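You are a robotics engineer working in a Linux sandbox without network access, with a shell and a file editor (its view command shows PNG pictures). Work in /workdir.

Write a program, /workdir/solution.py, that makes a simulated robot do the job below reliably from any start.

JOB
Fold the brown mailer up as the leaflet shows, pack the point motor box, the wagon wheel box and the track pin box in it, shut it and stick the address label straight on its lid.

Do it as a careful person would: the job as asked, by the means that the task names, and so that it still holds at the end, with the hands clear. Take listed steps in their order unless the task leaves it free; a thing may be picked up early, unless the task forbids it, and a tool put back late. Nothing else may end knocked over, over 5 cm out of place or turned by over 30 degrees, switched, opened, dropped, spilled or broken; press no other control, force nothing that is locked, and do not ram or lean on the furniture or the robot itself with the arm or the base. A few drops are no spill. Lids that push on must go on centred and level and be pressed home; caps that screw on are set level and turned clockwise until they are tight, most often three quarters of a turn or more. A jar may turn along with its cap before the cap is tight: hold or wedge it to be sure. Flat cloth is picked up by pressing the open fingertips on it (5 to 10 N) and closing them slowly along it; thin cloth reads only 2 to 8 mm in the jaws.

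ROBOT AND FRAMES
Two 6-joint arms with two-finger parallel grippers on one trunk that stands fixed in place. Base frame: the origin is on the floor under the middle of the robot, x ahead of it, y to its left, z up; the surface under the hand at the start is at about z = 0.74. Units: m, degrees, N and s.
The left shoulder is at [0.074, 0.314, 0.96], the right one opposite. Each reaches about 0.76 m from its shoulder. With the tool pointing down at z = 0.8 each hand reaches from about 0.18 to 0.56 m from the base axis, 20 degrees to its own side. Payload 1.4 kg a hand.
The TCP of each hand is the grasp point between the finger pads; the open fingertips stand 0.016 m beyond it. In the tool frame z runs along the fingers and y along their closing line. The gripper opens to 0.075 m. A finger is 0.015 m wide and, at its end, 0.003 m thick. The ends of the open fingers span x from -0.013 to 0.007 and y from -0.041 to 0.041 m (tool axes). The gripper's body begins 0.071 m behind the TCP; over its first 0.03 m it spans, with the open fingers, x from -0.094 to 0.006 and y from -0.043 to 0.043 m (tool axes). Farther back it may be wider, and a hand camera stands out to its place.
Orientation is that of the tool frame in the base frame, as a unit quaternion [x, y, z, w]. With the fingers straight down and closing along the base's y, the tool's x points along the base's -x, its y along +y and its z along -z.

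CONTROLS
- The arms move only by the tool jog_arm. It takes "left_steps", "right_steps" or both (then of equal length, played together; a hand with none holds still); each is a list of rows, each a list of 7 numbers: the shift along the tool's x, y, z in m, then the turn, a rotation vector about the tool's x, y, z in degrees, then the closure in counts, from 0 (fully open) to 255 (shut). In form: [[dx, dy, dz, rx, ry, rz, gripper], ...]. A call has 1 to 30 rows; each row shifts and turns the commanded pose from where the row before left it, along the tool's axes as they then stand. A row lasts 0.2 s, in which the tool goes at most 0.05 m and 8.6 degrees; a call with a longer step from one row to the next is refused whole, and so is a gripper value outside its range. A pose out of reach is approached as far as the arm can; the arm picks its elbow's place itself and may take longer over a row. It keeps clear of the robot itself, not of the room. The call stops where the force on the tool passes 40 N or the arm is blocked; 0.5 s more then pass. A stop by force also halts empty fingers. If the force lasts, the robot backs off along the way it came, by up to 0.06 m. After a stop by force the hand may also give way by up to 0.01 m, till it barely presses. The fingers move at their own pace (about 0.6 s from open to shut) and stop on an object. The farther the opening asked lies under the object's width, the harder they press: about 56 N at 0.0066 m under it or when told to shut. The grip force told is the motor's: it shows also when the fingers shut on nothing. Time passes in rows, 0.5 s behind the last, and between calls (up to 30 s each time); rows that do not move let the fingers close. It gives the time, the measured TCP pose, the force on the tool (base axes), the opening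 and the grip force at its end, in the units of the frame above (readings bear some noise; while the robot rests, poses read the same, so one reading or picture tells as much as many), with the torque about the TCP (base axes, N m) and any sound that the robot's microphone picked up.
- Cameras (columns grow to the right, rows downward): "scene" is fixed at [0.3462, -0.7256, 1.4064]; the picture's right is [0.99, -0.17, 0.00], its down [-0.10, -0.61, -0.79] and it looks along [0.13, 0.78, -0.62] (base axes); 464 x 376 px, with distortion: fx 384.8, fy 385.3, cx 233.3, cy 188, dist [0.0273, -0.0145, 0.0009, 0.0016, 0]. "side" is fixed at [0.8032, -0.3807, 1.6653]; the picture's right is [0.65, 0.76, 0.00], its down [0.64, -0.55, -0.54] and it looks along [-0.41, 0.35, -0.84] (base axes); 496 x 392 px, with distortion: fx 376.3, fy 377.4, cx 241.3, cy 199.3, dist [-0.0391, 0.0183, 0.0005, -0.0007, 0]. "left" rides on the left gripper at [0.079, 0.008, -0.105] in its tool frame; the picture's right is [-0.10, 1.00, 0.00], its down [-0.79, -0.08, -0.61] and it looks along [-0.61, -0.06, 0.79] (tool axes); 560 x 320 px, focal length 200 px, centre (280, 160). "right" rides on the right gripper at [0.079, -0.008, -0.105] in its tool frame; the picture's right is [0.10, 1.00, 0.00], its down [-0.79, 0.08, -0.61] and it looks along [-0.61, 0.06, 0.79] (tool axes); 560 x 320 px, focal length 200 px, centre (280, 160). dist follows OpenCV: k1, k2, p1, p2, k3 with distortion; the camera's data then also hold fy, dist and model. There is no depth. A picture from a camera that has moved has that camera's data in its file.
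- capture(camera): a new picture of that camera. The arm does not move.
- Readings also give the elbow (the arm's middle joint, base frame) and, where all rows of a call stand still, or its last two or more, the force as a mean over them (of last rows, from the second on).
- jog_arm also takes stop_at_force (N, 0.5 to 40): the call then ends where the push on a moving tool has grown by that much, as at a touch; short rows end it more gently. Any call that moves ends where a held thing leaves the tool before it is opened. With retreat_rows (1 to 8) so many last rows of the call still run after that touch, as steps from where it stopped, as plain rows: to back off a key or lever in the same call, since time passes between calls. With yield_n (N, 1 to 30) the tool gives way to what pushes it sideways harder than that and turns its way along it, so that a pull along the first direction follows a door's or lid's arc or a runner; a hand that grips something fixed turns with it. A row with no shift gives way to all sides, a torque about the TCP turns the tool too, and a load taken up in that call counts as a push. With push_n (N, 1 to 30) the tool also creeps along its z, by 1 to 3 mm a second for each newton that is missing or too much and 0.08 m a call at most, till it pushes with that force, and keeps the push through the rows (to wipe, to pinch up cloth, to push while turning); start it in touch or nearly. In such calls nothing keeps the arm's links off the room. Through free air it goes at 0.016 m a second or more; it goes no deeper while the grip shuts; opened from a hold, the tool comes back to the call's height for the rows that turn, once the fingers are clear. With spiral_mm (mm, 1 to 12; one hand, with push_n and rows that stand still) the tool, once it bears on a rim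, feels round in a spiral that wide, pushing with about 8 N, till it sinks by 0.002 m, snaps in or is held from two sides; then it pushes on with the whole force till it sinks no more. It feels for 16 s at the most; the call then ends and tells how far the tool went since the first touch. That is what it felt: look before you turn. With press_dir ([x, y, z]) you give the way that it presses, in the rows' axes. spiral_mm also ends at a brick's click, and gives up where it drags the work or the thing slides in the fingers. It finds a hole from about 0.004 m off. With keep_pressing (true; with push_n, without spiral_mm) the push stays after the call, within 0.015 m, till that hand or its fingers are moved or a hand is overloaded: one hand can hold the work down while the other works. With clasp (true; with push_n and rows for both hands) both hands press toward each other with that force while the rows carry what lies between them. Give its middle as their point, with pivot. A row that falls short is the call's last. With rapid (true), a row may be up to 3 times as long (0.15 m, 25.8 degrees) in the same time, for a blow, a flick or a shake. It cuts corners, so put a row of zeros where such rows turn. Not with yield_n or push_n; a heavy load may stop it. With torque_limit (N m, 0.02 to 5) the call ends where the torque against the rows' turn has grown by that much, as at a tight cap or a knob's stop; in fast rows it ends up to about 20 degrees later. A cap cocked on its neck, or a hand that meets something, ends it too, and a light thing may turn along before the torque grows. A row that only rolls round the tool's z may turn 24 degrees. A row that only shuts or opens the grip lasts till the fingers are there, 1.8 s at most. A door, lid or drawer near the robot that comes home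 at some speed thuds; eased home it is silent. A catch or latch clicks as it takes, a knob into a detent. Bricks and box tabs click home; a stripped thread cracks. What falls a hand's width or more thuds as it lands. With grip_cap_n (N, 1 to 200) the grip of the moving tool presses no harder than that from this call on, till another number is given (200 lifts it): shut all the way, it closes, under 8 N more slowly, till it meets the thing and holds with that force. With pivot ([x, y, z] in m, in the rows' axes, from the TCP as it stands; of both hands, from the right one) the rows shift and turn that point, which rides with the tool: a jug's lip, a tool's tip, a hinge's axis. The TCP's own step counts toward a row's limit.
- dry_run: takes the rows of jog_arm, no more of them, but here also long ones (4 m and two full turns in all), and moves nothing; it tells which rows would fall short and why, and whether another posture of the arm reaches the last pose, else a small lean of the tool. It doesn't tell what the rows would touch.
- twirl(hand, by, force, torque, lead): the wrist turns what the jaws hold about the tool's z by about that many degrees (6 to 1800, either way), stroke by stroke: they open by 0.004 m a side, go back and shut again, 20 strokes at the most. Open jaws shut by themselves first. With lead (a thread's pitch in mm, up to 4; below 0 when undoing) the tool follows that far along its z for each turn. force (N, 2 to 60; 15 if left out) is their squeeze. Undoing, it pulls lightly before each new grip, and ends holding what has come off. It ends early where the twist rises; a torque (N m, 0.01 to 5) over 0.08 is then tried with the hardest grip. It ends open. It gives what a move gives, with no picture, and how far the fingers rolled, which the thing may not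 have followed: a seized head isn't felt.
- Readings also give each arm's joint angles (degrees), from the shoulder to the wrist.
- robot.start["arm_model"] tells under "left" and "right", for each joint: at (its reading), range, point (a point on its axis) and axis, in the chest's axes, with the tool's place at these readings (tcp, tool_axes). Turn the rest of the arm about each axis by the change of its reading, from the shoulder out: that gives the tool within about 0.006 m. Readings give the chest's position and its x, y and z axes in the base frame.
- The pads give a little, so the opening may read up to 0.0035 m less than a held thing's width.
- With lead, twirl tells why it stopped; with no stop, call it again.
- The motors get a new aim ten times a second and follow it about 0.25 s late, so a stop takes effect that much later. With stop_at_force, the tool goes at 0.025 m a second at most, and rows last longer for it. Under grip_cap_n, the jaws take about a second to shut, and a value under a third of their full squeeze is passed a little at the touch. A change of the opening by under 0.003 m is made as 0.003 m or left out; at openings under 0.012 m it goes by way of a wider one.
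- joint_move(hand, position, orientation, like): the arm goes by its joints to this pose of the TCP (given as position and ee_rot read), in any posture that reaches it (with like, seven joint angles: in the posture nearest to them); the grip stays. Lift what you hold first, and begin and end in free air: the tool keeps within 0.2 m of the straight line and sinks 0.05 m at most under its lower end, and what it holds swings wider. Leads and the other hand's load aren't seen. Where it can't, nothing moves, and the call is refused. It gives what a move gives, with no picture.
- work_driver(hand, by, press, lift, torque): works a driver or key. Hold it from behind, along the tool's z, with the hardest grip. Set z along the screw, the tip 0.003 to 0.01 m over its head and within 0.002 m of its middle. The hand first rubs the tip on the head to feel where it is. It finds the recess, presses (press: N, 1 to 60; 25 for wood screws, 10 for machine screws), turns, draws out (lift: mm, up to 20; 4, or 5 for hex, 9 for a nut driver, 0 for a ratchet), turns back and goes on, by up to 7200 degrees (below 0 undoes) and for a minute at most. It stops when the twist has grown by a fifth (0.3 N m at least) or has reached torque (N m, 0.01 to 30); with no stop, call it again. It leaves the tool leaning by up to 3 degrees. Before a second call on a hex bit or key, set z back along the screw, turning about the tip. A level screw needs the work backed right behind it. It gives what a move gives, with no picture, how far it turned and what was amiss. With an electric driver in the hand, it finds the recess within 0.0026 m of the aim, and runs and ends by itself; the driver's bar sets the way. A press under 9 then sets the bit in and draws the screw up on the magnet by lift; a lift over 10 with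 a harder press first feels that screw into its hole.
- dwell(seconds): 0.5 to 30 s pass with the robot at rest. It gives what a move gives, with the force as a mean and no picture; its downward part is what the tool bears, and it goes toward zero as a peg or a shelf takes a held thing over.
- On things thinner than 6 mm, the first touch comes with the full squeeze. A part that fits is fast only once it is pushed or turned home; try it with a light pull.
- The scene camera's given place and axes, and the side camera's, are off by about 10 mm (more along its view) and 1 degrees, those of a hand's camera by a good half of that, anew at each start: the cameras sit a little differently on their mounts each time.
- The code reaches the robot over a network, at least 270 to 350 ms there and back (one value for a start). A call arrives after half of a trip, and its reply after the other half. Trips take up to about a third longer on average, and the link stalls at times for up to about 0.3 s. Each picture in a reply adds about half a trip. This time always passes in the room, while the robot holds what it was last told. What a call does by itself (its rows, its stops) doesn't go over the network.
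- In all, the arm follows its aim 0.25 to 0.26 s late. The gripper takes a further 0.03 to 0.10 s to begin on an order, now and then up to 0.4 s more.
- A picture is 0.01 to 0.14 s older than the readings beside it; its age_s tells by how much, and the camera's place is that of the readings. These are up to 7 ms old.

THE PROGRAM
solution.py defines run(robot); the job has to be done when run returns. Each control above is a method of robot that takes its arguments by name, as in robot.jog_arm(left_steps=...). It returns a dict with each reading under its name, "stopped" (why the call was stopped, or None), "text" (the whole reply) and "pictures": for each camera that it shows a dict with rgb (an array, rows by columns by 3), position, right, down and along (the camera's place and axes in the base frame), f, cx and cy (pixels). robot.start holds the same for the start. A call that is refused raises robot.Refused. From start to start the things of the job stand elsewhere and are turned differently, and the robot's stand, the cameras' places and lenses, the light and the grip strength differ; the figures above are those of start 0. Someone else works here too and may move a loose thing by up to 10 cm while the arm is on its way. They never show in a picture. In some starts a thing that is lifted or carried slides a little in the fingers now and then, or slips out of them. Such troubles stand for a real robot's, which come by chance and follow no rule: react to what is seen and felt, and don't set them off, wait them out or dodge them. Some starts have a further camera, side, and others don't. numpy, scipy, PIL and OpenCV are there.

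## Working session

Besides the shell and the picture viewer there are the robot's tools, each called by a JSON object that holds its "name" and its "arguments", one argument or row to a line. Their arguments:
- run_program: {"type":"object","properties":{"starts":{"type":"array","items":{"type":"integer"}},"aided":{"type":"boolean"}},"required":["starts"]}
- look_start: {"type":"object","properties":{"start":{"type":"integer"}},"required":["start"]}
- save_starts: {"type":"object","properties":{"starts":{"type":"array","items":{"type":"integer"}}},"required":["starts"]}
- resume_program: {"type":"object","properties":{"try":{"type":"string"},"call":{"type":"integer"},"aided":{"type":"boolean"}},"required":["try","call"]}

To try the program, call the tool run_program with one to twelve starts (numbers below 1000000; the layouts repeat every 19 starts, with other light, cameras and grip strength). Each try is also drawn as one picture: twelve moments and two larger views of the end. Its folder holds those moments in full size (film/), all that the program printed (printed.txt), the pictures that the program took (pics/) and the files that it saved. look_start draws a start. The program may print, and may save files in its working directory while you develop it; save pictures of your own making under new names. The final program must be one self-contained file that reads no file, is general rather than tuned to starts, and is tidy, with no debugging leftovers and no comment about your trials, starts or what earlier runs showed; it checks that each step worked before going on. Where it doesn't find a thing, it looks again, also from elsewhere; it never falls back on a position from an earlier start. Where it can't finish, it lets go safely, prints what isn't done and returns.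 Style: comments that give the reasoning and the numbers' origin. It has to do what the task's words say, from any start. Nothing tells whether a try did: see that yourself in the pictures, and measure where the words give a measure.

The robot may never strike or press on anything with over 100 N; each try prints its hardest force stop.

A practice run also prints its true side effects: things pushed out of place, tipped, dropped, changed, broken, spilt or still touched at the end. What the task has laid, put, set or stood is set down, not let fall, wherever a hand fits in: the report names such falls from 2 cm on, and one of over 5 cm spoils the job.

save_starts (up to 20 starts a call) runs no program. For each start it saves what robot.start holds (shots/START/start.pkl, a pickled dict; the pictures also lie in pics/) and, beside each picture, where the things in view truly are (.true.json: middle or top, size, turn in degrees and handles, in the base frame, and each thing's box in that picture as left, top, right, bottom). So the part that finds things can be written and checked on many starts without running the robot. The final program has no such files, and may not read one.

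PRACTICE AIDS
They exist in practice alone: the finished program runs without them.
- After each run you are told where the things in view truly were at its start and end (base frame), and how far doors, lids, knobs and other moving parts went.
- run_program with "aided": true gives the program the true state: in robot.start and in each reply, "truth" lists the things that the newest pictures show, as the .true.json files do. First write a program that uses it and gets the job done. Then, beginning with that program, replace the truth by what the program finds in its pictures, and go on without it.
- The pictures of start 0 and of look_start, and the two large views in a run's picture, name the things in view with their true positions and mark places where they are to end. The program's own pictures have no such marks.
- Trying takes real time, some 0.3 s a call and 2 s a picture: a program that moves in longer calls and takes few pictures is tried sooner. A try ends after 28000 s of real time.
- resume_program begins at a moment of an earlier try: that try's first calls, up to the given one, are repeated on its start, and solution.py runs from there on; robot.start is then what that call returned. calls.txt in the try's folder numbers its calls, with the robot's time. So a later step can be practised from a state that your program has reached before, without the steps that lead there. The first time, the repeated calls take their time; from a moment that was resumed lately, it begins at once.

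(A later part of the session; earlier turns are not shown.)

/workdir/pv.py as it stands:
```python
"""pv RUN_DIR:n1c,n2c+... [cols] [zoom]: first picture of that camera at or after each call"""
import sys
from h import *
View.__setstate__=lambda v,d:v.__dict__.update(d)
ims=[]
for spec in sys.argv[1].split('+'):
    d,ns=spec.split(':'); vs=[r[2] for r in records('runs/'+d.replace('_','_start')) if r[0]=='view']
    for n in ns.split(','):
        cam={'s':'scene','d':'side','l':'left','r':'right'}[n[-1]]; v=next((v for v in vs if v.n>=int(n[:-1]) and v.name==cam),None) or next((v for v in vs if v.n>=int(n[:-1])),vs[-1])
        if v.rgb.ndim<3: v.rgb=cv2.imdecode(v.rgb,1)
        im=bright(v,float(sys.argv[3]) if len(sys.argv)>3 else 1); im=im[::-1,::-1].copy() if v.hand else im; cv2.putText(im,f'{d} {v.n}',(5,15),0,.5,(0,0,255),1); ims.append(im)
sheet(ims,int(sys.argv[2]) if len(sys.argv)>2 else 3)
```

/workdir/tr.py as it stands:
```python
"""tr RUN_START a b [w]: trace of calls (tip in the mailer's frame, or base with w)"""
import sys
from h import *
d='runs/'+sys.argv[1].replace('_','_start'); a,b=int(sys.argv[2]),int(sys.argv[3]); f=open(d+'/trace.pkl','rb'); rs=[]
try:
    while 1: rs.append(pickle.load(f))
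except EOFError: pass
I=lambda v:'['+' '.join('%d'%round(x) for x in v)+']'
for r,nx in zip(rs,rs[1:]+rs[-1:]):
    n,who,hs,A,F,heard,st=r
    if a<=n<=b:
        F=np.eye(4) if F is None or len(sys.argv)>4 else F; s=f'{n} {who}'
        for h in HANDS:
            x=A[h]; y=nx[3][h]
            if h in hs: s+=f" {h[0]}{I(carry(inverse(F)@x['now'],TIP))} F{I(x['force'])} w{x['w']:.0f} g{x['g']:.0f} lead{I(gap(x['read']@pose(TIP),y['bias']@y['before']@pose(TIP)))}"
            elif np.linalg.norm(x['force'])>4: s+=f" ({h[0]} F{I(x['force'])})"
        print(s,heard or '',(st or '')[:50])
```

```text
truly, at the start (base frame, m): brown mailer middle [0.418, -0.017, 0.741], turned -97.0 degrees; point motor box middle [0.698, 0.307, 0.754], turned -145.0 degrees; brown mailer inside top [0.422, -0.017, 0.743], turned -97.0 degrees; wagon wheel box middle [0.651, 0.374, 0.754], turned -145.0 degrees; track pin box middle [0.604, 0.441, 0.754], turned -145.0 degrees; address label middle [0.53, -0.363, 0.815], turned -89.0 degrees; brown mailer right inner wall middle [0.392, -0.224, 0.741], turned to 0.0 degrees (shut 90.0, open 0.0); brown mailer right wall top middle [0.397, -0.185, 0.741], turned to 0.0 degrees (shut 90.0, open 0.0); label feeder middle [0.573, -0.362, 0.777], turned -89.0 degrees; brown mailer right outer wall middle [0.402, -0.146, 0.741], turned to -0.0 degrees (shut 90.0, open 0.0); brown mailer right front ear middle [0.313, -0.12, 0.741], turned to -0.0 degrees (shut 90.0, open 0.0); brown mailer right back ear middle [0.494, -0.143, 0.741], turned to 0.0 degrees (shut 90.0, open 0.0)
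truly, at the end (base frame, m): wagon wheel box middle [0.459, -0.009, 0.768], turned 173.0 degrees; track pin box middle [0.464, -0.009, 0.784], turned 173.0 degrees; address label middle [0.53, -0.363, 0.815], turned -89.0 degrees; label feeder middle [0.573, -0.362, 0.777], turned -89.0 degrees; brown mailer right wall top middle [0.443, -0.1, 0.814], turned to 94.6 degrees (shut 90.0, open 0.0); brown mailer right lid wing middle [0.438, -0.092, 0.813], turned to 88.8 degrees (shut 90.0, open 0.0); brown mailer right outer wall middle [0.443, -0.103, 0.778], turned to 89.7 degrees (shut 90.0, open 0.0); brown mailer left wall top middle [0.453, 0.08, 0.814], turned to 92.9 degrees (shut 90.0, open 0.0); brown mailer right inner wall middle [0.443, -0.096, 0.778], turned to 84.8 degrees (shut 90.0, open 0.0); brown mailer left lid wing middle [0.447, 0.073, 0.813], turned to 88.8 degrees (shut 90.0, open 0.0); brown mailer left outer wall middle [0.453, 0.083, 0.778], turned to 89.6 degrees (shut 90.0, open 0.0); brown mailer tuck flap middle [0.372, -0.006, 0.852], turned to 39.8 degrees (shut 90.0, open 0.0); order board middle [0.658, 0.373, 0.743], turned -145.0 degrees; brown mailer lid middle [0.453, -0.01, 0.838], turned to 64.2 degrees (shut 90.0, open 0.0); brown mailer front wall middle [0.391, -0.007, 0.778], turned to 89.8 degrees (shut 90.0, open 0.0); brown mailer back wall middle [0.503, -0.013, 0.778], turned to 90.9 degrees (shut 90.0, open 0.0)
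truly, parts that move: brown mailer right inner wall turns from 90 (shut) to 0 (open) degrees: 0 at the start, -0.4 to 107.5 on the way, 84.8 at the end; brown mailer right wall top turns from 90 (shut) to 0 (open) degrees: 0 at the start, -0.3 to 99.3 on the way, 94.6 at the end; brown mailer right outer wall turns from 90 (shut) to 0 (open) degrees: -0 at the start, -0.1 to 90.3 on the way, 89.7 at the end; brown mailer right front ear turns from 90 (shut) to 0 (open) degrees: -0 at the start, -43.8 to 160.5 on the way, 89.5 at the end; brown mailer right back ear turns from 90 (shut) to 0 (open) degrees: 0 at the start, 0 to 163.8 on the way, 89.5 at the end; brown mailer left inner wall turns from 90 (shut) to 0 (open) degrees: 0 at the start, -0.6 to 111.3 on the way, 86.3 at the end; brown mailer left wall top turns from 90 (shut) to 0 (open) degrees: 0 at the start, -0.5 to 99.2 on the way, 92.9 at the end; brown mailer left front ear turns from 90 (shut) to 0 (open) degrees: -0 at the start, -43.8 to 160.4 on the way, 89.5 at the end

start 119: the program ran to its end; ended at 1418 s after 977 calls; force stops 0; side effects: none; picture: runs/110_start119/film.png
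truly, at the start (base frame, m): brown mailer middle [0.361, -0.071, 0.741], turned -117.0 degrees; point motor box middle [0.461, 0.304, 0.754], turned 50.0 degrees; brown mailer inside top [0.365, -0.073, 0.743], turned -117.0 degrees; wagon wheel box middle [0.525, 0.252, 0.754], turned 50.0 degrees; track pin box middle [0.588, 0.199, 0.754], turned 50.0 degrees; address label middle [0.44, -0.477, 0.815], turned -58.0 degrees; brown mailer right front ear middle [0.227, -0.132, 0.741], turned to -0.0 degrees (shut 90.0, open 0.0); brown mailer front wall middle [0.279, -0.029, 0.741], turned to 0.0 degrees (shut 90.0, open 0.0); brown mailer right outer wall middle [0.302, -0.187, 0.741], turned to -0.0 degrees (shut 90.0, open 0.0); brown mailer right wall top middle [0.284, -0.222, 0.741], turned to 0.0 degrees (shut 90.0, open 0.0); brown mailer right inner wall middle [0.266, -0.257, 0.741], turned to 0.0 degrees (shut 90.0, open 0.0); brown mailer right back ear middle [0.39, -0.215, 0.741], turned to 0.0 degrees (shut 90.0, open 0.0); brown mailer back wall middle [0.444, -0.113, 0.741], turned to -0.0 degrees (shut 90.0, open 0.0); brown mailer left front ear middle [0.332, 0.073, 0.741], turned to -0.0 degrees (shut 90.0, open 0.0); brown mailer left outer wall middle [0.42, 0.045, 0.741], turned to -0.0 degrees (shut 90.0, open 0.0); brown mailer left back ear middle [0.495, -0.01, 0.741], turned to 0.0 degrees (shut 90.0, open 0.0)
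truly, at the end (base frame, m): brown mailer middle [0.454, -0.009, 0.741], turned -91.0 degrees; point motor box middle [0.462, -0.008, 0.751], turned -3.0 degrees; wagon wheel box middle [0.464, -0.01, 0.768], turned -2.0 degrees; track pin box middle [0.468, -0.009, 0.784], turned 87.0 degrees; address label middle [0.44, -0.477, 0.815], turned -58.0 degrees; order board middle [0.525, 0.253, 0.743], turned 50.0 degrees; label feeder middle [0.477, -0.454, 0.777], turned -58.0 degrees; brown mailer left wall top middle [0.456, 0.081, 0.814], turned to 93.3 degrees (shut 90.0, open 0.0); brown mailer left lid wing middle [0.451, 0.073, 0.816], turned to 88.7 degrees (shut 90.0, open 0.0); brown mailer left outer wall middle [0.456, 0.084, 0.778], turned to 89.6 degrees (shut 90.0, open 0.0); brown mailer left inner wall middle [0.456, 0.077, 0.778], turned to 86.2 degrees (shut 90.0, open 0.0); brown mailer tuck flap middle [0.381, -0.008, 0.858], turned to 42.2 degrees (shut 90.0, open 0.0); brown mailer lid middle [0.461, -0.009, 0.84], turned to 61.4 degrees (shut 90.0, open 0.0); brown mailer front wall middle [0.397, -0.008, 0.778], turned to 90.0 degrees (shut 90.0, open 0.0)
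truly, parts that move: brown mailer right front ear turns from 90 (shut) to 0 (open) degrees: -0 at the start, -33.5 to 160.5 on the way, 89.5 at the end; brown mailer front wall turns from 90 (shut) to 0 (open) degrees: 0 at the start, 0 to 150.2 on the way, 90 at the end; brown mailer right outer wall turns from 90 (shut) to 0 (open) degrees: -0 at the start, -0.1 to 90.3 on the way, 89.6 at the end; brown mailer right wall top turns from 90 (shut) to 0 (open) degrees: 0 at the start, -0.4 to 98.9 on the way, 93.8 at the end; brown mailer right inner wall turns from 90 (shut) to 0 (open) degrees: 0 at the start, -0.5 to 109.7 on the way, 85.6 at the end; brown mailer right back ear turns from 90 (shut) to 0 (open) degrees: 0 at the start, 0 to 166.1 on the way, 89.5 at the end; brown mailer back wall turns from 90 (shut) to 0 (open) degrees: -0 at the start, -0 to 92.4 on the way, 90.5 at the end; brown mailer left front ear turns from 90 (shut) to 0 (open) degrees: -0 at the start, -33.5 to 160.4 on the way, 89.5 at the end

start 120: the program ran to its end; ended at 1383 s after 1045 calls; force stops 0; side effects: none; picture: runs/110_start120/film.png
truly, at the start (base frame, m): brown mailer middle [0.265, -0.067, 0.741], turned -111.0 degrees; point motor box middle [0.327, 0.282, 0.754], turned 124.0 degrees; brown mailer inside top [0.269, -0.068, 0.743], turned -111.0 degrees; wagon wheel box middle [0.395, 0.328, 0.754], turned 124.0 degrees; track pin box middle [0.463, 0.374, 0.754], turned 124.0 degrees; address label middle [0.375, -0.424, 0.815], turned -68.0 degrees; brown mailer back wall middle [0.352, -0.1, 0.741], turned to -0.0 degrees (shut 90.0, open 0.0); brown mailer right back ear middle [0.31, -0.207, 0.741], turned to 0.0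 degrees (shut 90.0, open 0.0); brown mailer lid middle [0.438, -0.132, 0.741], turned to -0.0 degrees (shut 90.0, open 0.0); brown mailer left back ear middle [0.392, 0.008, 0.741], turned to 0.0 degrees (shut 90.0, open 0.0); brown mailer right outer wall middle [0.219, -0.189, 0.741], turned to -0.0 degrees (shut 90.0, open 0.0); brown mailer front wall middle [0.179, -0.034, 0.741], turned to 0.0 degrees (shut 90.0, open 0.0); brown mailer left outer wall middle [0.311, 0.055, 0.741], turned to -0.0 degrees (shut 90.0, open 0.0); brown mailer right lid wing middle [0.399, -0.234, 0.741], turned to 0.0 degrees (shut 90.0, open 0.0); brown mailer left inner wall middle [0.339, 0.129, 0.741], turned to 0.0 degrees (shut 90.0, open 0.0); brown mailer left wall top middle [0.325, 0.092, 0.741], turned to 0.0 degrees (shut 90.0, open 0.0)
truly, at the end (base frame, m): address label middle [0.471, -0.028, 0.814], turned -101.0 degrees; label feeder middle [0.415, -0.407, 0.777], turned -68.0 degrees; order board middle [0.393, 0.33, 0.743], turned 123.0 degrees; brown mailer right wall top middle [0.457, -0.096, 0.814], turned to 92.8 degrees (shut 90.0, open 0.0); brown mailer right outer wall middle [0.456, -0.1, 0.778], turned to 89.6 degrees (shut 90.0, open 0.0); brown mailer right inner wall middle [0.457, -0.093, 0.778], turned to 86.7 degrees (shut 90.0, open 0.0); brown mailer right lid wing middle [0.46, -0.089, 0.785], turned to 89.1 degrees (shut 90.0, open 0.0); brown mailer left wall top middle [0.484, 0.082, 0.814], turned to 94.7 degrees (shut 90.0, open 0.0); brown mailer left outer wall middle [0.485, 0.085, 0.778], turned to 89.7 degrees (shut 90.0, open 0.0); brown mailer left inner wall middle [0.483, 0.078, 0.778], turned to 84.7 degrees (shut 90.0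, open 0.0); brown mailer lid middle [0.471, -0.007, 0.812], turned to 91.3 degrees (shut 90.0, open 0.0); brown mailer front wall middle [0.414, 0.001, 0.778], turned to 89.3 degrees (shut 90.0, open 0.0); brown mailer tuck flap middle [0.417, 0.001, 0.777], turned to 88.3 degrees (shut 90.0, open 0.0); brown mailer back wall middle [0.525, -0.016, 0.778], turned to 91.0 degrees (shut 90.0, open 0.0)
truly, parts that move: brown mailer back wall turns from 90 (shut) to 0 (open) degrees: -0 at the start, -0 to 92.4 on the way, 91 at the end; brown mailer right back ear turns from 90 (shut) to 0 (open) degrees: 0 at the start, 0 to 163.7 on the way, 89.5 at the end; brown mailer lid turns from 90 (shut) to 0 (open) degrees: -0 at the start, -4.1 to 91.4 on the way, 91.3 at the end; brown mailer left back ear turns from 90 (shut) to 0 (open) degrees: 0 at the start, 0 to 160 on the way, 89.5 at the end; brown mailer right outer wall turns from 90 (shut) to 0 (open) degrees: -0 at the start, -0.1 to 90.3 on the way, 89.6 at the end; brown mailer front wall turns from 90 (shut) to 0 (open) degrees: 0 at the start, 0 to 155.5 on the way, 89.3 at the end; brown mailer left outer wall turns from 90 (shut) to 0 (open) degrees: -0 at the start, -1.9 to 90.3 on the way, 89.7 at the end; brown mailer right lid wing turns from 90 (shut) to 0 (open) degrees: 0 at the start, -1.9 to 90.2 on the way, 89.1 at the end

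start 121: the program ran to its end; ended at 1630 s after 1182 calls; force stops 0; side effects: none; picture: runs/110_start121/film.png
truly, at the start (base frame, m): brown mailer middle [0.294, 0.077, 0.741], turned -78.0 degrees; point motor box middle [0.357, 0.486, 0.754], turned 73.0 degrees; brown mailer inside top [0.298, 0.078, 0.743], turned -78.0 degrees; wagon wheel box middle [0.435, 0.462, 0.754], turned 73.0 degrees; track pin box middle [0.513, 0.438, 0.754], turned 73.0 degrees; address label middle [0.438, -0.267, 0.815], turned -120.0 degrees; brown mailer left inner wall middle [0.25, 0.282, 0.741], turned to 0.0 degrees (shut 90.0, open 0.0); brown mailer left wall top middle [0.258, 0.243, 0.741], turned to 0.0 degrees (shut 90.0, open 0.0); brown mailer front wall middle [0.203, 0.058, 0.741], turned to 0.0 degrees (shut 90.0, open 0.0); brown mailer right front ear middle [0.228, -0.055, 0.741], turned to -0.0 degrees (shut 90.0, open 0.0); brown mailer right outer wall middle [0.321, -0.05, 0.741], turned to -0.0 degrees (shut 90.0, open 0.0); brown mailer left outer wall middle [0.267, 0.204, 0.741], turned to -0.0 degrees (shut 90.0, open 0.0); brown mailer right wall top middle [0.329, -0.089, 0.741], turned to 0.0 degrees (shut 90.0, open 0.0); brown mailer back wall middle [0.385, 0.097, 0.741], turned to -0.0 degrees (shut 90.0, open 0.0); brown mailer right back ear middle [0.407, -0.016, 0.741], turned to 0.0 degrees (shut 90.0, open 0.0); brown mailer left back ear middle [0.359, 0.209, 0.741], turned to 0.0 degrees (shut 90.0, open 0.0)
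truly, at the end (base frame, m): address label middle [0.458, -0.042, 0.814], turned -91.0 degrees; label feeder middle [0.476, -0.289, 0.777], turned -120.0 degrees; order board middle [0.434, 0.463, 0.743], turned 73.0 degrees; brown mailer right wall top middle [0.453, -0.107, 0.814], turned to 94.7 degrees (shut 90.0, open 0.0); brown mailer right outer wall middle [0.453, -0.111, 0.778], turned to 89.7 degrees (shut 90.0, open 0.0); brown mailer right inner wall middle [0.453, -0.104, 0.778], turned to 84.7 degrees (shut 90.0, open 0.0); brown mailer right lid wing middle [0.455, -0.1, 0.785], turned to 89.2 degrees (shut 90.0, open 0.0); brown mailer left wall top middle [0.459, 0.073, 0.814], turned to 92.8 degrees (shut 90.0, open 0.0); brown mailer left outer wall middle [0.459, 0.076, 0.778], turned to 89.6 degrees (shut 90.0, open 0.0); brown mailer left inner wall middle [0.459, 0.069, 0.778], turned to 86.6 degrees (shut 90.0, open 0.0); brown mailer left lid wing middle [0.46, 0.065, 0.785], turned to 89.2 degrees (shut 90.0, open 0.0); brown mailer lid middle [0.456, -0.017, 0.812], turned to 91.4 degrees (shut 90.0, open 0.0); brown mailer front wall middle [0.399, -0.015, 0.778], turned to 89.4 degrees (shut 90.0, open 0.0); brown mailer tuck flap middle [0.402, -0.015, 0.777], turned to 88.2 degrees (shut 90.0, open 0.0); brown mailer back wall middle [0.512, -0.019, 0.778], turned to 91.0 degrees (shut 90.0, open 0.0)
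truly, parts that move: brown mailer left inner wall turns from 90 (shut) to 0 (open) degrees: 0 at the start, -0.8 to 110.5 on the way, 86.6 at the end; brown mailer left wall top turns from 90 (shut) to 0 (open) degrees: 0 at the start, -0.6 to 98.9 on the way, 92.8 at the end; brown mailer front wall turns from 90 (shut) to 0 (open) degrees: 0 at the start, 0 to 161.3 on the way, 89.4 at the end; brown mailer right front ear turns from 90 (shut) to 0 (open) degrees: -0 at the start, -72.9 to 162.2 on the way, 89.5 at the end; brown mailer right outer wall turns from 90 (shut) to 0 (open) degrees: -0 at the start, -0.2 to 90.3 on the way, 89.7 at the end; brown mailer left outer wall turns from 90 (shut) to 0 (open) degrees: -0 at the start, -1.7 to 90.3 on the way, 89.6 at the end; brown mailer right wall top turns from 90 (shut) to 0 (open) degrees: 0 at the start, -0.4 to 99.1 on the way, 94.7 at the end; brown mailer back wall turns from 90 (shut) to 0 (open) degrees: -0 at the start, -0 to 92.4 on the way, 91 at the end

start 122: the program ran to its end; ended at 1303 s after 874 calls; force stops 0; side effects: none; picture: runs/110_start122/film.png
truly, at the start (base frame, m): brown mailer middle [0.436, 0.028, 0.741], turned -93.0 degrees; point motor box middle [0.53, 0.508, 0.754], turned -21.0 degrees; brown mailer inside top [0.44, 0.028, 0.743], turned -93.0 degrees; wagon wheel box middle [0.501, 0.432, 0.754], turned -21.0 degrees; track pin box middle [0.472, 0.355, 0.754], turned -21.0 degrees; address label middle [0.488, -0.339, 0.815], turned -86.0 degrees; brown mailer left inner wall middle [0.446, 0.237, 0.741], turned to 0.0 degrees (shut 90.0, open 0.0); brown mailer left front ear middle [0.35, 0.148, 0.741], turned to -0.0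 degrees (shut 90.0, open 0.0); brown mailer left wall top middle [0.444, 0.198, 0.741], turned to 0.0 degrees (shut 90.0, open 0.0); brown mailer left outer wall middle [0.442, 0.158, 0.741], turned to -0.0 degrees (shut 90.0, open 0.0); label feeder middle [0.531, -0.336, 0.777], turned -86.0 degrees; brown mailer left back ear middle [0.533, 0.139, 0.741], turned to 0.0 degrees (shut 90.0, open 0.0); brown mailer front wall middle [0.343, 0.033, 0.741], turned to 0.0 degrees (shut 90.0, open 0.0); order board middle [0.502, 0.434, 0.743], turned -21.0 degrees; brown mailer right inner wall middle [0.426, -0.181, 0.741], turned to 0.0 degrees (shut 90.0, open 0.0); brown mailer right wall top middle [0.428, -0.141, 0.741], turned to 0.0 degrees (shut 90.0, open 0.0)
truly, at the end (base frame, m): track pin box middle [0.472, -0.009, 0.784], turned -18.0 degrees; address label middle [0.488, -0.339, 0.815], turned -86.0 degrees; order board middle [0.506, 0.435, 0.743], turned -21.0 degrees; label feeder middle [0.531, -0.336, 0.777], turned -86.0 degrees; brown mailer left wall top middle [0.475, 0.082, 0.814], turned to 93.1 degrees (shut 90.0, open 0.0); brown mailer left lid wing middle [0.468, 0.076, 0.813], turned to 88.8 degrees (shut 90.0, open 0.0); brown mailer left outer wall middle [0.476, 0.085, 0.778], turned to 89.6 degrees (shut 90.0, open 0.0); brown mailer tuck flap middle [0.38, 0.012, 0.853], turned to 39.4 degrees (shut 90.0, open 0.0); brown mailer front wall middle [0.399, 0.008, 0.778], turned to 90.0 degrees (shut 90.0, open 0.0); brown mailer lid middle [0.459, -0.007, 0.838], turned to 64.2 degrees (shut 90.0, open 0.0); brown mailer right wall top middle [0.432, -0.093, 0.814], turned to 94.4 degrees (shut 90.0, open 0.0); brown mailer right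 lid wing middle [0.428, -0.085, 0.813], turned to 88.8 degrees (shut 90.0, open 0.0); brown mailer right outer wall middle [0.431, -0.097, 0.778], turned to 89.6 degrees (shut 90.0, open 0.0)
truly, parts that move: brown mailer left inner wall turns from 90 (shut) to 0 (open) degrees: 0 at the start, -0.1 to 111 on the way, 86.3 at the end; brown mailer left front ear turns from 90 (shut) to 0 (open) degrees: -0 at the start, -35.9 to 161 on the way, 89.5 at the end; brown mailer left wall top turns from 90 (shut) to 0 (open) degrees: 0 at the start, 0 to 99.2 on the way, 93.1 at the end; brown mailer left outer wall turns from 90 (shut) to 0 (open) degrees: -0 at the start, -0.1 to 90.3 on the way, 89.6 at the end; brown mailer left back ear turns from 90 (shut) to 0 (open) degrees: 0 at the start, 0 to 163.3 on the way, 89.5 at the end; brown mailer front wall turns from 90 (shut) to 0 (open) degrees: 0 at the start, 0 to 162.1 on the way, 90 at the end; brown mailer right inner wall turns from 90 (shut) to 0 (open) degrees: 0 at the start, -0.8 to 105.2 on the way, 85 at the end; brown mailer right wall top turns from 90 (shut) to 0 (open) degrees: 0 at the start, -0.7 to 99.4 on the way, 94.4 at the end

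start 124: the program ran to its end; ended at 1284 s after 839 calls; force stops 0; side effects: none; picture: runs/110_start124/film.png
truly, at the start (base frame, m): brown mailer middle [0.404, -0.066, 0.741], turned -109.0 degrees; point motor box middle [0.59, 0.319, 0.754], turned 55.0 degrees; brown mailer inside top [0.408, -0.067, 0.743], turned -109.0 degrees; wagon wheel box middle [0.657, 0.271, 0.754], turned 55.0 degrees; track pin box middle [0.723, 0.224, 0.754], turned 55.0 degrees; address label middle [0.527, -0.417, 0.815], turned -69.0 degrees; brown mailer right inner wall middle [0.337, -0.264, 0.741], turned to 0.0 degrees (shut 90.0, open 0.0); brown mailer right wall top middle [0.35, -0.227, 0.741], turned to 0.0 degrees (shut 90.0, open 0.0); brown mailer right outer wall middle [0.362, -0.189, 0.741], turned to -0.0 degrees (shut 90.0, open 0.0); label feeder middle [0.567, -0.402, 0.777], turned -69.0 degrees; brown mailer right front ear middle [0.28, -0.146, 0.741], turned to -0.0 degrees (shut 90.0, open 0.0); brown mailer right back ear middle [0.454, -0.205, 0.741], turned to 0.0 degrees (shut 90.0, open 0.0); brown mailer right lid wing middle [0.543, -0.229, 0.741], turned to 0.0 degrees (shut 90.0, open 0.0)
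truly, at the end (base frame, m): address label middle [0.465, -0.041, 0.815], turned -90.0 degrees; brown mailer left wall top middle [0.464, 0.07, 0.814], turned to 93.1 degrees (shut 90.0, open 0.0); label feeder middle [0.568, -0.402, 0.777], turned -69.0 degrees; brown mailer left outer wall middle [0.464, 0.074, 0.778], turned to 89.6 degrees (shut 90.0, open 0.0); brown mailer left inner wall middle [0.464, 0.067, 0.778], turned to 86.3 degrees (shut 90.0, open 0.0); order board middle [0.659, 0.272, 0.743], turned 55.0 degrees; brown mailer right wall top middle [0.459, -0.11, 0.814], turned to 93.2 degrees (shut 90.0, open 0.0); brown mailer front wall middle [0.405, -0.018, 0.778], turned to 89.4 degrees (shut 90.0, open 0.0); brown mailer tuck flap middle [0.408, -0.018, 0.777], turned to 88.2 degrees (shut 90.0, open 0.0); brown mailer lid middle [0.462, -0.02, 0.812], turned to 91.4 degrees (shut 90.0, open 0.0); brown mailer right outer wall middle [0.459, -0.113, 0.778], turned to 89.6 degrees (shut 90.0, open 0.0)
truly, parts that move: brown mailer right inner wall turns from 90 (shut) to 0 (open) degrees: 0 at the start, -1 to 109.6 on the way, 86.2 at the end; brown mailer right wall top turns from 90 (shut) to 0 (open) degrees: 0 at the start, -0.9 to 99.3 on the way, 93.2 at the end; brown mailer right outer wall turns from 90 (shut) to 0 (open) degrees: -0 at the start, -0.5 to 90.3 on the way, 89.6 at the end; brown mailer right front ear turns from 90 (shut) to 0 (open) degrees: -0 at the start, -66.4 to 160.6 on the way, 89.5 at the end; brown mailer right back ear turns from 90 (shut) to 0 (open) degrees: 0 at the start, 0 to 164.5 on the way, 89.5 at the end; brown mailer right lid wing turns from 90 (shut) to 0 (open) degrees: 0 at the start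, -1.7 to 91 on the way, 89.2 at the end; brown mailer left inner wall turns from 90 (shut) to 0 (open) degrees: 0 at the start, -0.6 to 110.6 on the way, 86.3 at the end; brown mailer left front ear turns from 90 (shut) to 0 (open) degrees: -0 at the start, -34.9 to 160.5 on the way, 89.5 at the end

start 125: the program ran to its end; ended at 1137 s after 804 calls; force stops 0; side effects: none; picture: runs/110_start125/film.png
truly, at the start (base frame, m): brown mailer middle [0.279, -0.02, 0.741], turned -74.0 degrees; point motor box middle [0.524, 0.347, 0.754], turned -83.0 degrees; brown mailer inside top [0.282, -0.019, 0.743], turned -74.0 degrees; wagon wheel box middle [0.443, 0.337, 0.754], turned -83.0 degrees; track pin box middle [0.361, 0.328, 0.754], turned -83.0 degrees; address label middle [0.382, -0.382, 0.815], turned -94.0 degrees; brown mailer front wall middle [0.189, -0.046, 0.741], turned to 0.0 degrees (shut 90.0, open 0.0); brown mailer back wall middle [0.368, 0.005, 0.741], turned to -0.0 degrees (shut 90.0, open 0.0); brown mailer right outer wall middle [0.314, -0.145, 0.741], turned to -0.0 degrees (shut 90.0, open 0.0); brown mailer right front ear middle [0.222, -0.156, 0.741], turned to -0.0 degrees (shut 90.0, open 0.0); brown mailer right back ear middle [0.398, -0.106, 0.741], turned to 0.0 degrees (shut 90.0, open 0.0); brown mailer right wall top middle [0.325, -0.184, 0.741], turned to 0.0 degrees (shut 90.0, open 0.0); brown mailer left outer wall middle [0.243, 0.105, 0.741], turned to -0.0 degrees (shut 90.0, open 0.0); brown mailer left front ear middle [0.159, 0.065, 0.741], turned to -0.0 degrees (shut 90.0, open 0.0); brown mailer left back ear middle [0.335, 0.116, 0.741], turned to 0.0 degrees (shut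 90.0, open 0.0); brown mailer right inner wall middle [0.336, -0.221, 0.741], turned to 0.0 degrees (shut 90.0, open 0.0)
truly, at the end (base frame, m): address label middle [0.382, -0.382, 0.815], turned -94.0 degrees; brown mailer lid middle [0.481, -0.014, 0.821], turned to 82.6 degrees (shut 90.0, open 0.0); brown mailer tuck flap middle [0.427, -0.008, 0.794], turned to 96.4 degrees (shut 90.0, open 0.0); brown mailer front wall middle [0.423, -0.007, 0.778], turned to 89.6 degrees (shut 90.0, open 0.0); brown mailer left wall top middle [0.49, 0.076, 0.814], turned to 93.8 degrees (shut 90.0, open 0.0); brown mailer left lid wing middle [0.487, 0.068, 0.794], turned to 89.1 degrees (shut 90.0, open 0.0); brown mailer right wall top middle [0.47, -0.103, 0.814], turned to 93.8 degrees (shut 90.0, open 0.0); brown mailer right lid wing middle [0.469, -0.095, 0.794], turned to 89.1 degrees (shut 90.0, open 0.0); brown mailer left inner wall middle [0.489, 0.072, 0.778], turned to 85.7 degrees (shut 90.0, open 0.0); brown mailer back wall middle [0.535, -0.02, 0.778], turned to 90.9 degrees (shut 90.0, open 0.0); brown mailer left outer wall middle [0.49, 0.079, 0.778], turned to 89.6 degrees (shut 90.0, open 0.0); brown mailer right inner wall middle [0.47, -0.1, 0.778], turned to 85.6 degrees (shut 90.0, open 0.0); brown mailer right outer wall middle [0.47, -0.107, 0.778], turned to 89.6 degrees (shut 90.0, open 0.0); mailer leaflet middle [0.771, -0.022, 0.873], turned -78.0 degrees; label feeder middle [0.425, -0.385, 0.777], turned -94.0 degrees; order board middle [0.445, 0.338, 0.743], turned -83.0 degrees
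truly, parts that move: brown mailer front wall turns from 90 (shut) to 0 (open) degrees: 0 at the start, 0 to 153.6 on the way, 89.6 at the end; brown mailer back wall turns from 90 (shut) to 0 (open) degrees: -0 at the start, -0 to 92.4 on the way, 90.9 at the end; brown mailer right outer wall turns from 90 (shut) to 0 (open) degrees: -0 at the start, -0.1 to 90.3 on the way, 89.6 at the end; brown mailer right front ear turns from 90 (shut) to 0 (open) degrees: -0 at the start, -44.3 to 160.5 on the way, 89.5 at the end; brown mailer right back ear turns from 90 (shut) to 0 (open) degrees: 0 at the start, 0 to 162.4 on the way, 89.5 at the end; brown mailer right wall top turns from 90 (shut) to 0 (open) degrees: 0 at the start, -0.6 to 99.3 on the way, 93.8 at the end; brown mailer left outer wall turns from 90 (shut) to 0 (open) degrees: -0 at the start, -1.3 to 90.3 on the way, 89.6 at the end; brown mailer left front ear turns from 90 (shut) to 0 (open) degrees: -0 at the start, -44.3 to 160.6 on the way, 89.5 at the end

start 126: the program ran to its end; ended at 1323 s after 948 calls; force stops 0; side effects: none; picture: runs/110_start126/film.png
truly, at the start (base frame, m): brown mailer middle [0.387, -0.019, 0.741], turned -96.0 degrees; point motor box middle [0.513, 0.348, 0.754], turned 99.0 degrees; brown mailer inside top [0.391, -0.019, 0.743], turned -96.0 degrees; wagon wheel box middle [0.594, 0.36, 0.754], turned 99.0 degrees; track pin box middle [0.675, 0.372, 0.754], turned 99.0 degrees; address label middle [0.5, -0.393, 0.815], turned -67.0 degrees; brown mailer right front ear middle [0.284, -0.124, 0.741], turned to -0.0 degrees (shut 90.0, open 0.0); brown mailer right outer wall middle [0.374, -0.148, 0.741], turned to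 -0.0 degrees (shut 90.0, open 0.0); brown mailer front wall middle [0.294, -0.01, 0.741], turned to 0.0 degrees (shut 90.0, open 0.0); brown mailer right wall top middle [0.37, -0.188, 0.741], turned to 0.0 degrees (shut 90.0, open 0.0); brown mailer right inner wall middle [0.366, -0.227, 0.741], turned to 0.0 degrees (shut 90.0, open 0.0); brown mailer right back ear middle [0.467, -0.142, 0.741], turned to 0.0 degrees (shut 90.0, open 0.0); brown mailer back wall middle [0.479, -0.028, 0.741], turned to -0.0 degrees (shut 90.0, open 0.0); brown mailer left front ear middle [0.307, 0.105, 0.741], turned to -0.0 degrees (shut 90.0, open 0.0); brown mailer left outer wall middle [0.399, 0.111, 0.741], turned to -0.0 degrees (shut 90.0, open 0.0); brown mailer left back ear middle [0.489, 0.087, 0.741], turned to 0.0 degrees (shut 90.0, open 0.0)
truly, at the end (base frame, m): address label middle [0.468, -0.034, 0.814], turned -97.0 degrees; label feeder middle [0.54, -0.375, 0.777], turned -67.0 degrees; order board middle [0.597, 0.36, 0.743], turned 99.0 degrees; brown mailer left wall top middle [0.481, 0.073, 0.814], turned to 92.9 degrees (shut 90.0, open 0.0); brown mailer left inner wall middle [0.48, 0.069, 0.778], turned to 87.0 degrees (shut 90.0, open 0.0); brown mailer right wall top middle [0.464, -0.107, 0.814], turned to 93.9 degrees (shut 90.0, open 0.0); brown mailer front wall middle [0.416, -0.012, 0.778], turned to 89.4 degrees (shut 90.0, open 0.0); brown mailer tuck flap middle [0.419, -0.012, 0.777], turned to 88.2 degrees (shut 90.0, open 0.0); brown mailer lid middle [0.473, -0.017, 0.812], turned to 91.4 degrees (shut 90.0, open 0.0); brown mailer right outer wall middle [0.464, -0.11, 0.778], turned to 89.6 degrees (shut 90.0, open 0.0)
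truly, parts that move: brown mailer right front ear turns from 90 (shut) to 0 (open) degrees: -0 at the start, -76.3 to 160.5 on the way, 89.5 at the end; brown mailer right outer wall turns from 90 (shut) to 0 (open) degrees: -0 at the start, -1 to 90.3 on the way, 89.6 at the end; brown mailer front wall turns from 90 (shut) to 0 (open) degrees: 0 at the start, 0 to 162.6 on the way, 89.4 at the end; brown mailer right wall top turns from 90 (shut) to 0 (open) degrees: 0 at the start, -0.5 to 99.1 on the way, 93.9 at the end; brown mailer right inner wall turns from 90 (shut) to 0 (open) degrees: 0 at the start, -0.6 to 106.1 on the way, 85.5 at the end; brown mailer right back ear turns from 90 (shut) to 0 (open) degrees: 0 at the start, 0 to 165.2 on the way, 89.5 at the end; brown mailer back wall turns from 90 (shut) to 0 (open) degrees: -0 at the start, -0 to 92.4 on the way, 91 at the end; brown mailer left front ear turns from 90 (shut) to 0 (open) degrees: -0 at the start, -76.3 to 160.2 on the way, 89.5 at the end

start 127: the program ran to its end; ended at 1447 s after 962 calls; force stops 1, the hardest at 40 N; side effects: none; picture: runs/110_start127/film.png
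truly, at the start (base frame, m): brown mailer middle [0.427, -0.017, 0.741], turned -85.0 degrees; point motor box middle [0.391, 0.358, 0.754], turned 107.0 degrees; brown mailer inside top [0.431, -0.017, 0.743], turned -85.0 degrees; wagon wheel box middle [0.469, 0.382, 0.754], turned 107.0 degrees; track pin box middle [0.548, 0.406, 0.754], turned 107.0 degrees; address label middle [0.546, -0.371, 0.815], turned -90.0 degrees; brown mailer right front ear middle [0.347, -0.14, 0.741], turned to -0.0 degrees (shut 90.0, open 0.0); brown mailer front wall middle [0.335, -0.026, 0.741], turned to 0.0 degrees (shut 90.0, open 0.0); brown mailer right outer wall middle [0.44, -0.146, 0.741], turned to -0.0 degrees (shut 90.0, open 0.0); brown mailer right wall top middle [0.443, -0.186, 0.741], turned to 0.0 degrees (shut 90.0, open 0.0); brown mailer left inner wall middle [0.408, 0.191, 0.741], turned to 0.0 degrees (shut 90.0, open 0.0); brown mailer left front ear middle [0.325, 0.089, 0.741], turned to -0.0 degrees (shut 90.0, open 0.0); brown mailer right inner wall middle [0.447, -0.225, 0.741], turned to 0.0 degrees (shut 90.0, open 0.0); brown mailer left wall top middle [0.411, 0.152, 0.741], turned to 0.0 degrees (shut 90.0, open 0.0); brown mailer right back ear middle [0.529, -0.123, 0.741], turned to 0.0 degrees (shut 90.0, open 0.0); brown mailer back wall middle [0.52, -0.008, 0.741], turned to -0.0 degrees (shut 90.0, open 0.0)
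truly, at the end (base frame, m): address label middle [0.462, -0.031, 0.814], turned -95.0 degrees; order board middle [0.467, 0.382, 0.743], turned 107.0 degrees; brown mailer left wall top middle [0.47, 0.08, 0.814], turned to 92.8 degrees (shut 90.0, open 0.0); brown mailer left outer wall middle [0.47, 0.083, 0.778], turned to 89.7 degrees (shut 90.0, open 0.0); brown mailer left inner wall middle [0.47, 0.076, 0.778], turned to 87.2 degrees (shut 90.0, open 0.0); brown mailer front wall middle [0.404, -0.004, 0.778], turned to 89.4 degrees (shut 90.0, open 0.0); brown mailer lid middle [0.461, -0.01, 0.812], turned to 91.5 degrees (shut 90.0, open 0.0)
truly, parts that move: brown mailer right front ear turns from 90 (shut) to 0 (open) degrees: -0 at the start, -75 to 160.9 on the way, 89.5 at the end; brown mailer front wall turns from 90 (shut) to 0 (open) degrees: 0 at the start, 0 to 162.4 on the way, 89.4 at the end; brown mailer right outer wall turns from 90 (shut) to 0 (open) degrees: -0 at the start, -0.2 to 90.3 on the way, 89.6 at the end; brown mailer right wall top turns from 90 (shut) to 0 (open) degrees: 0 at the start, -1 to 98.2 on the way, 94 at the end; brown mailer left inner wall turns from 90 (shut) to 0 (open) degrees: 0 at the start, 0 to 111.2 on the way, 87.2 at the end; brown mailer left front ear turns from 90 (shut) to 0 (open) degrees: -0 at the start, -75 to 159.6 on the way, 89.5 at the end; brown mailer right inner wall turns from 90 (shut) to 0 (open) degrees: 0 at the start, -1.1 to 107.7 on the way, 85.4 at the end; brown mailer left wall top turns from 90 (shut) to 0 (open) degrees: 0 at the start, 0 to 95.4 on the way, 92.8 at the end
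```

```bash
cd /workdir; for s in 115 116 117 118 119 120 121 122 124 125 126 127; do echo "== $s $(grep MODE runs/110_start$s/log.txt) $(grep CHECK runs/110_start$s/log.txt | tail -1 | cut -c1-60)"; grep -E '!!|Defeat|STOP.*limit|shade' runs/110_start$s/log.txt | cut -c1-150 | sed 's/  */ /g'; done
```

```text
== 115 MODE 2 CHECK wheel 726 1672s cpu65 [458. -12.] 1
 !! packing the track pin box: it does not stay where it was seen
 !! packing the track pin box: it does not stay where it was seen
 !! packing the track pin box: it does not stay where it was seen
 !! packing the track pin box: it does not stay where it was seen
 raise Defeat(what)
lib.Defeat: packing the track pin box
== 116 MODE 0 CHECK stuck 937 2004s cpu84 [465. -14.] -16
 !! shutting the lid: the lid gives way before the flap does
 STOP 834 stopped in row 7 (right hand): the force on the tool passed its limit at 40 N (the readings are from after the
 !! sticking the label on: the right hand has shut to 5 mm, not on what it should hold
 STOP 874 stopped in row 7 (right hand): the force on the tool passed its limit at 40 N (the readings are from after the
== 117 MODE 1 CHECK tuck 728 1640s cpu59 [460. -11.] -2
 !! shutting the lid: forced
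 !! shutting the lid: the lid gives way before the flap does
 !! shutting the lid: the lid gives way before the flap does
 !! shutting the lid: the lid gives way before the flap does
 raise Defeat(what)
lib.Defeat: shutting the lid
== 118 MODE 1 CHECK tuck 705 1500s cpu53 [462. -13.] -1
 !! shutting the lid: forced
 !! shutting the lid: the lid gives way before the flap does
 !! shutting the lid: the lid gives way before the flap does
 !! shutting the lid: the lid gives way before the flap does
 raise Defeat(what)
lib.Defeat: shutting the lid
== 119 MODE 1 CHECK tuck 814 1775s cpu66 [465. -14.] -2
 !! shutting the lid: forced
 !! shutting the lid: the left hand has shut to 0 mm, not on what it should hold
 !! shutting the lid: the lid gives way before the flap does
 !! shutting the lid: the lid gives way before the flap does
 raise Defeat(what)
lib.Defeat: shutting the lid
== 120 MODE 3 CHECK stuck 1045 2047s cpu82 [471. -10.] -9
 !! packing the wagon wheel box: forced drop
 !! sticking the label on: the right hand cannot reach [417. -21. 821.], by 6 mm
== 121 MODE 3 CHECK stuck 1182 2296s cpu96 [458. -21.] -2
 !! packing the wagon wheel box: forced drop
 !! packing the wagon wheel box: the wagon wheel box is nowhere to be seen
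== 122 MODE 1 CHECK tuck 743 1746s cpu63 [468. -16.] -1
 !! shutting the lid: forced
 !! shutting the lid: the left hand has shut to 0 mm, not on what it should hold
 !! shutting the lid: the lid gives way before the flap does
 !! shutting the lid: the lid gives way before the flap does
 raise Defeat(what)
lib.Defeat: shutting the lid
== 124 MODE 0 CHECK stuck 839 1913s cpu73 [463. -22.] -2
== 125 MODE 0 CHECK tuck 717 1623s cpu61 [471. -15.] -3
 raise Defeat(what)
lib.Defeat: shutting the lid
== 126 MODE 0 CHECK stuck 948 1995s cpu80 [473. -22.] -5
 !! moving the mailer: the move was stopped: left hand out of reach, approached as far as the arm can: row 1 (row 1: the arm would meet the other arm
 shade 0 0.5
== 127 MODE 1 CHECK stuck 962 2070s cpu89 [461. -10.] -6
 !! shutting the lid: the left hand finds no free way to [476. -26. 866.]
 STOP 910 stopped in row 1 (right hand): the force on the tool passed its limit at 40 N (the readings are from after the
```

```bash
cd /workdir && ./lg 110_125 tuck last 45 150; ./lg 110_117 tuck last 50 150; ./lg 110_116 tuck shut 40 150
```

```text
CHECK tuck 717 1623s cpu61 [471 -15] -3
[735] look 3v 0.69/287 e[0 -2 -1] lid=59/57 tuck=79/80
 felt 0 58.7 76.4
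 steer 0 50.1 [10 -1.5 1.4] [-28.7 16.3]
[739] look 3v 0.68/265 moved[6.3 0 -1.3] e[1 -2 -0] lid=59/56 tuck=91/92
 felt 0 59.2 87.4
 steer 0 40.0 [15.2 -3.6 5.5] [-19.1 6.3]
[744] look 4v 0.74/343 e[0 -1 -1] lid=50/48 tuck=111/115
 felt 0 49.8 111.0
 steer 0 36.1 [5.2 -4.4 0.5] [6.4 12.2]
[749] look 4v 0.72/377 e[0 -1 -1] lid=67/63 tuck=125/125
 felt 0 66.8 120.5
[756] approach 1v 0.74/205 e[3 1 -0] tuck=90/96
[767] check 4v 0.83/958 e[1 -1 -0] lid=82/82 tuck=95/96
[779] check 4v 0.83/960 e[1 -0 -0] lid=82/82 tuck=95/96
[792] check 4v 0.83/958 e[1 -0 -0] lid=82/83 tuck=95/96
[804] check 4v 0.83/961 e[1 -0 -0] lid=82/83 tuck=95/96
lib.Defeat: shutting the lid

CHECK tuck 728 1640s cpu59 [460 -11] -2
[734] approach 4v 0.70/534 moved[-55.2 0.9 -0.4] e[-2 1 -0] lid=40/46
[739] approach 4v 0.45/360 moved[3.5 3.8 -0 ] e[-3 1 -0] lid=40/70
 !! shutting the lid: forced
[752] check 4v 0.79/658 moved[8.5 13.1 -3.7] e[-3 1 -1] lid=66/66 tuck=32/30
[755] approach 2v 0.79/509 moved[1.4 2.9 -0.1] e[-2 4 -1] lid=68/66 tuck=30/30
[768] reset_lid 2v 0.80/487 moved[13.6 -2.9 1.9] e[-1 3 0] lid=41/40 tuck=37/36
[783] look 3v 0.71/322 e[-2 2 -0] lid=62/60 tuck=73/72
 felt 0 61.9 71.1
 steer 0 44.0 [13.8 -2.6 3.3] [-34.8 10.6]
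[787] look 3v 0.74/250 moved[8.5 1.9 -3.8] e[-1 2 -0] lid=62/60 tuck=67/67
 felt 0 61.7 65.7
 !! shutting the lid: the lid gives way before the flap does
[795] check 2v 0.83/550 moved[-8.3 0.5 -2.5] e[-10 3 -3] lid=64/63 tuck=40/40
[798] approach 2v 0.73/504 moved[-1.5 3.8 -0.2] e[-1 4 -1] lid=64/63 tuck=41/40
[812] reset_lid 2v 0.79/489 moved[4.4 -4.2 0.1] e[-1 4 -1] lid=42/41 tuck=38/38
[831] look 3v 0.68/258 e[-2 2 -0] lid=61/58 tuck=75/74
 felt 0 60.6 72.7
 steer 0 46.6 [13.3 -4.1 2.7] [-33.3 12.7]
[835] look 3v 0.67/229 moved[8.9 0.2 -4.1] e[-2 2 -0] lid=60/58 tuck=72/72
 felt 0 60.0 72.2
 steer 0 33.1 [17.3 -11.3 3.1] [-33.6 14.6]
[840] look 4v 0.84/310 moved[4.5 1.1 -2.6] e[-2 2 0] lid=61/58 tuck=55/56
 felt 0 60.7 47.9
 !! shutting the lid: the lid gives way before the flap does
[848] check 2v 0.82/561 moved[-13.2 4.5 -3.7] e[-15 7 -3] lid=61/59 tuck=39/40
[851] approach 2v 0.75/497 moved[-2.6 3.5 -0.3] e[-2 3 -1] lid=61/59 tuck=40/40
[863] reset_lid 2v 0.82/530 moved[6.7 -10.2 1.6] e[5 -11 1] lid=42/40 tuck=39/39
[880] look 4v 0.73/316 e[-2 3 -0] lid=59/57 tuck=76/75
 felt 0 59.4 74.5
 steer 0 46.7 [11.5 -5.7 1.6] [-31.7 14 ]
[885] look 4v 0.73/287 moved[6.1 -0.7 -2.5] e[-3 2 0] lid=61/59 tuck=77/77
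 felt 0 60.8 76.8
 steer 0 34.7 [19.3 -13 6.1] [-30 8.5]
[890] look 4v 0.79/292 moved[8.9 0.5 -4.1] e[-2 3 0] lid=60/58 tuck=63/62
 felt 0 59.7 60.1
 !! shutting the lid: the lid gives way before the flap does
[898] check 2v 0.84/552 moved[-9.9 5.1 -3.3] e[-12 8 -3] lid=63/60 tuck=39/42
lib.Defeat: shutting the lid

CHECK tuck 719 1557s cpu59 [472 -13] -1
[731] approach 1v 0.81/90 moved[-7.1 -0.7 -0.7] e[1 -3 -0] lid=42/36
[741] look 4v 0.61/140 moved[2.5 -1 -5.8] e[0 -2 0] lid=61/58 tuck=74/70
 felt 0 60.6 71.8
 steer 0 46.7 [6.6 -6.8 -0.9] [-31.8 17.2]
[746] look 4v 0.64/145 moved[5.7 -0.3 -1.8] e[-0 -1 0] lid=60/57 tuck=77/72
 felt 0 60.0 75.1
 steer 0 38.0 [14.2 -10.3 1.3] [-29.1 15.7]
[751] look 4v 0.81/183 moved[6.9 -0.3 -1.9] e[2 -0 0] lid=58/54 tuck=76/76
 felt 0 57.5 76.9
 steer 0 30.3 [18.8 -13.7 0.6] [-27 20.2]
[755] look 3v 0.78/119 e[1 0 -0] lid=61/56 tuck=68/69
 felt 0 60.9 62.7
 !! shutting the lid: the lid gives way before the flap does
[763] check 2v 0.87/596 moved[-14.5 1.8 -0.7] e[4 -2 0] lid=43/42 tuck=40/42
[780] look 4v 0.66/157 e[2 -3 -0] lid=56/54 tuck=82/83
 felt 0 56.0 81.5
 steer 0 56.4 [10 -2.9 1.9] [-22.8 19.9]
[785] look 4v 0.68/157 e[1 -3 -0] lid=57/54 tuck=106/106
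 felt 0 56.9 103.1
 steer 0 47.7 [13 -4.3 5.4] [-2.1 3.3]
[790] look 4v 0.62/143 e[1 -1 -0] lid=43/46 tuck=117/120
 felt 0 45.1 117.1
 steer 0 53.5 [4 -2.6 0.9] [15.3 19.2]
[795] look 4v 0.69/186 e[1 -2 0] lid=63/60 tuck=124/126
 felt 0 62.6 120.8
 steer 0 42.1 [-1.1 -2 -1.3] [18.9 -11.7]
[800] look 4v 0.63/151 e[1 -2 -1] lid=62/60 tuck=121/128
 felt 0 63.3 122.1
 steer 0 39.8 [-2.3 -2.1 -2.3] [20.6 -12.8]
[805] look 4v 0.70/184 e[1 -2 -1] lid=63/61 tuck=129/130
 felt 0 64.8 123.1
[812] approach 1v 0.79/224 e[4 -2 0] tuck=90/96
 bear 0 10 [0.3 1.7 9.6] 828.4
[825] check 4v 0.76/749 e[3 -1 0] lid=89/91 tuck=88/88
CHECK shut 825 1826s cpu78 [468 -12] -16
```

```bash
cd /workdir && ./lg 110_115 wheel last 30 150; python3 tr.py 110_115 726 745 w | cut -c1-140; python3 pv.py 110_115:727l,730l,732l+110_125:790l,790s,790d 3
```

```text
CHECK wheel 726 1672s cpu65 [458 -12] 1
 grip 6 track pin box -270.0 -0.8 60
 !! packing the track pin box: it does not stay where it was seen
 grip 6 track pin box -270.0 -0.8 60
 grip 6 track pin box -270.0 -0.8 60
 !! packing the track pin box: it does not stay where it was seen
 grip 6 track pin box -270.0 -0.8 60
 grip 6 track pin box -270.0 -0.8 60
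 !! packing the track pin box: it does not stay where it was seen
 grip 6 track pin box -270.0 -0.8 60
 grip 6 track pin box -270.0 -0.8 60
 !! packing the track pin box: it does not stay where it was seen
lib.Defeat: packing the track pin box

727 travel:133 take_box:58 l[339 337 807] F[1 -1 0] w75 g0 lead[1 1 0 0 0 0]  
729 take_box:63 pack_box:129 l[337 341 773] F[0 -1 1] w75 g0 lead[1 1 -1 0 0 0]  
730 settle:386 take_box:64 l[337 341 771] F[0 -1 0] w75 g0 lead[2 1 0 0 0 0]  
731 settle:386 take_box:64 l[339 342 772] F[0 0 0] w75 g0 lead[1 1 1 0 0 0]  
732 settle:386 take_box:64 l[339 341 772] F[2 -1 -1] w75 g0 lead[0 1 1 0 0 0]  
734 let_go:265 insist:286 l[339 342 772] F[0 -1 -1] w75 g0 lead[1 1 1 0 0 0]  
735 let_go:272 insist:286 l[342 329 815] F[0 1 0] w75 g0 lead[2 -1 0 -1 0 0]  
736 travel:133 park:162 l[319 370 949] F[1 0 0] w75 g0 lead[1 0 1 0 0 0]  
737 travel:133 take_box:58 l[335 346 806] F[0 0 0] w75 g0 lead[2 1 -1 0 0 0]  
739 travel:133 take_box:58 l[337 335 807] F[-1 0 0] w75 g0 lead[1 1 -1 0 0 0]  
741 take_box:63 pack_box:129 l[338 338 774] F[-1 0 2] w75 g0 lead[0 1 -2 0 0 0]  
742 settle:386 take_box:64 l[338 340 772] F[0 0 0] w75 g0 lead[1 1 -1 0 0 0]  
743 settle:386 take_box:64 l[339 340 772] F[0 2 1] w75 g0 lead[0 0 -1 0 0 0]  
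744 settle:386 take_box:64 l[339 340 772] F[-1 -1 0] w75 g0 lead[0 0 -1 0 0 0]  
```

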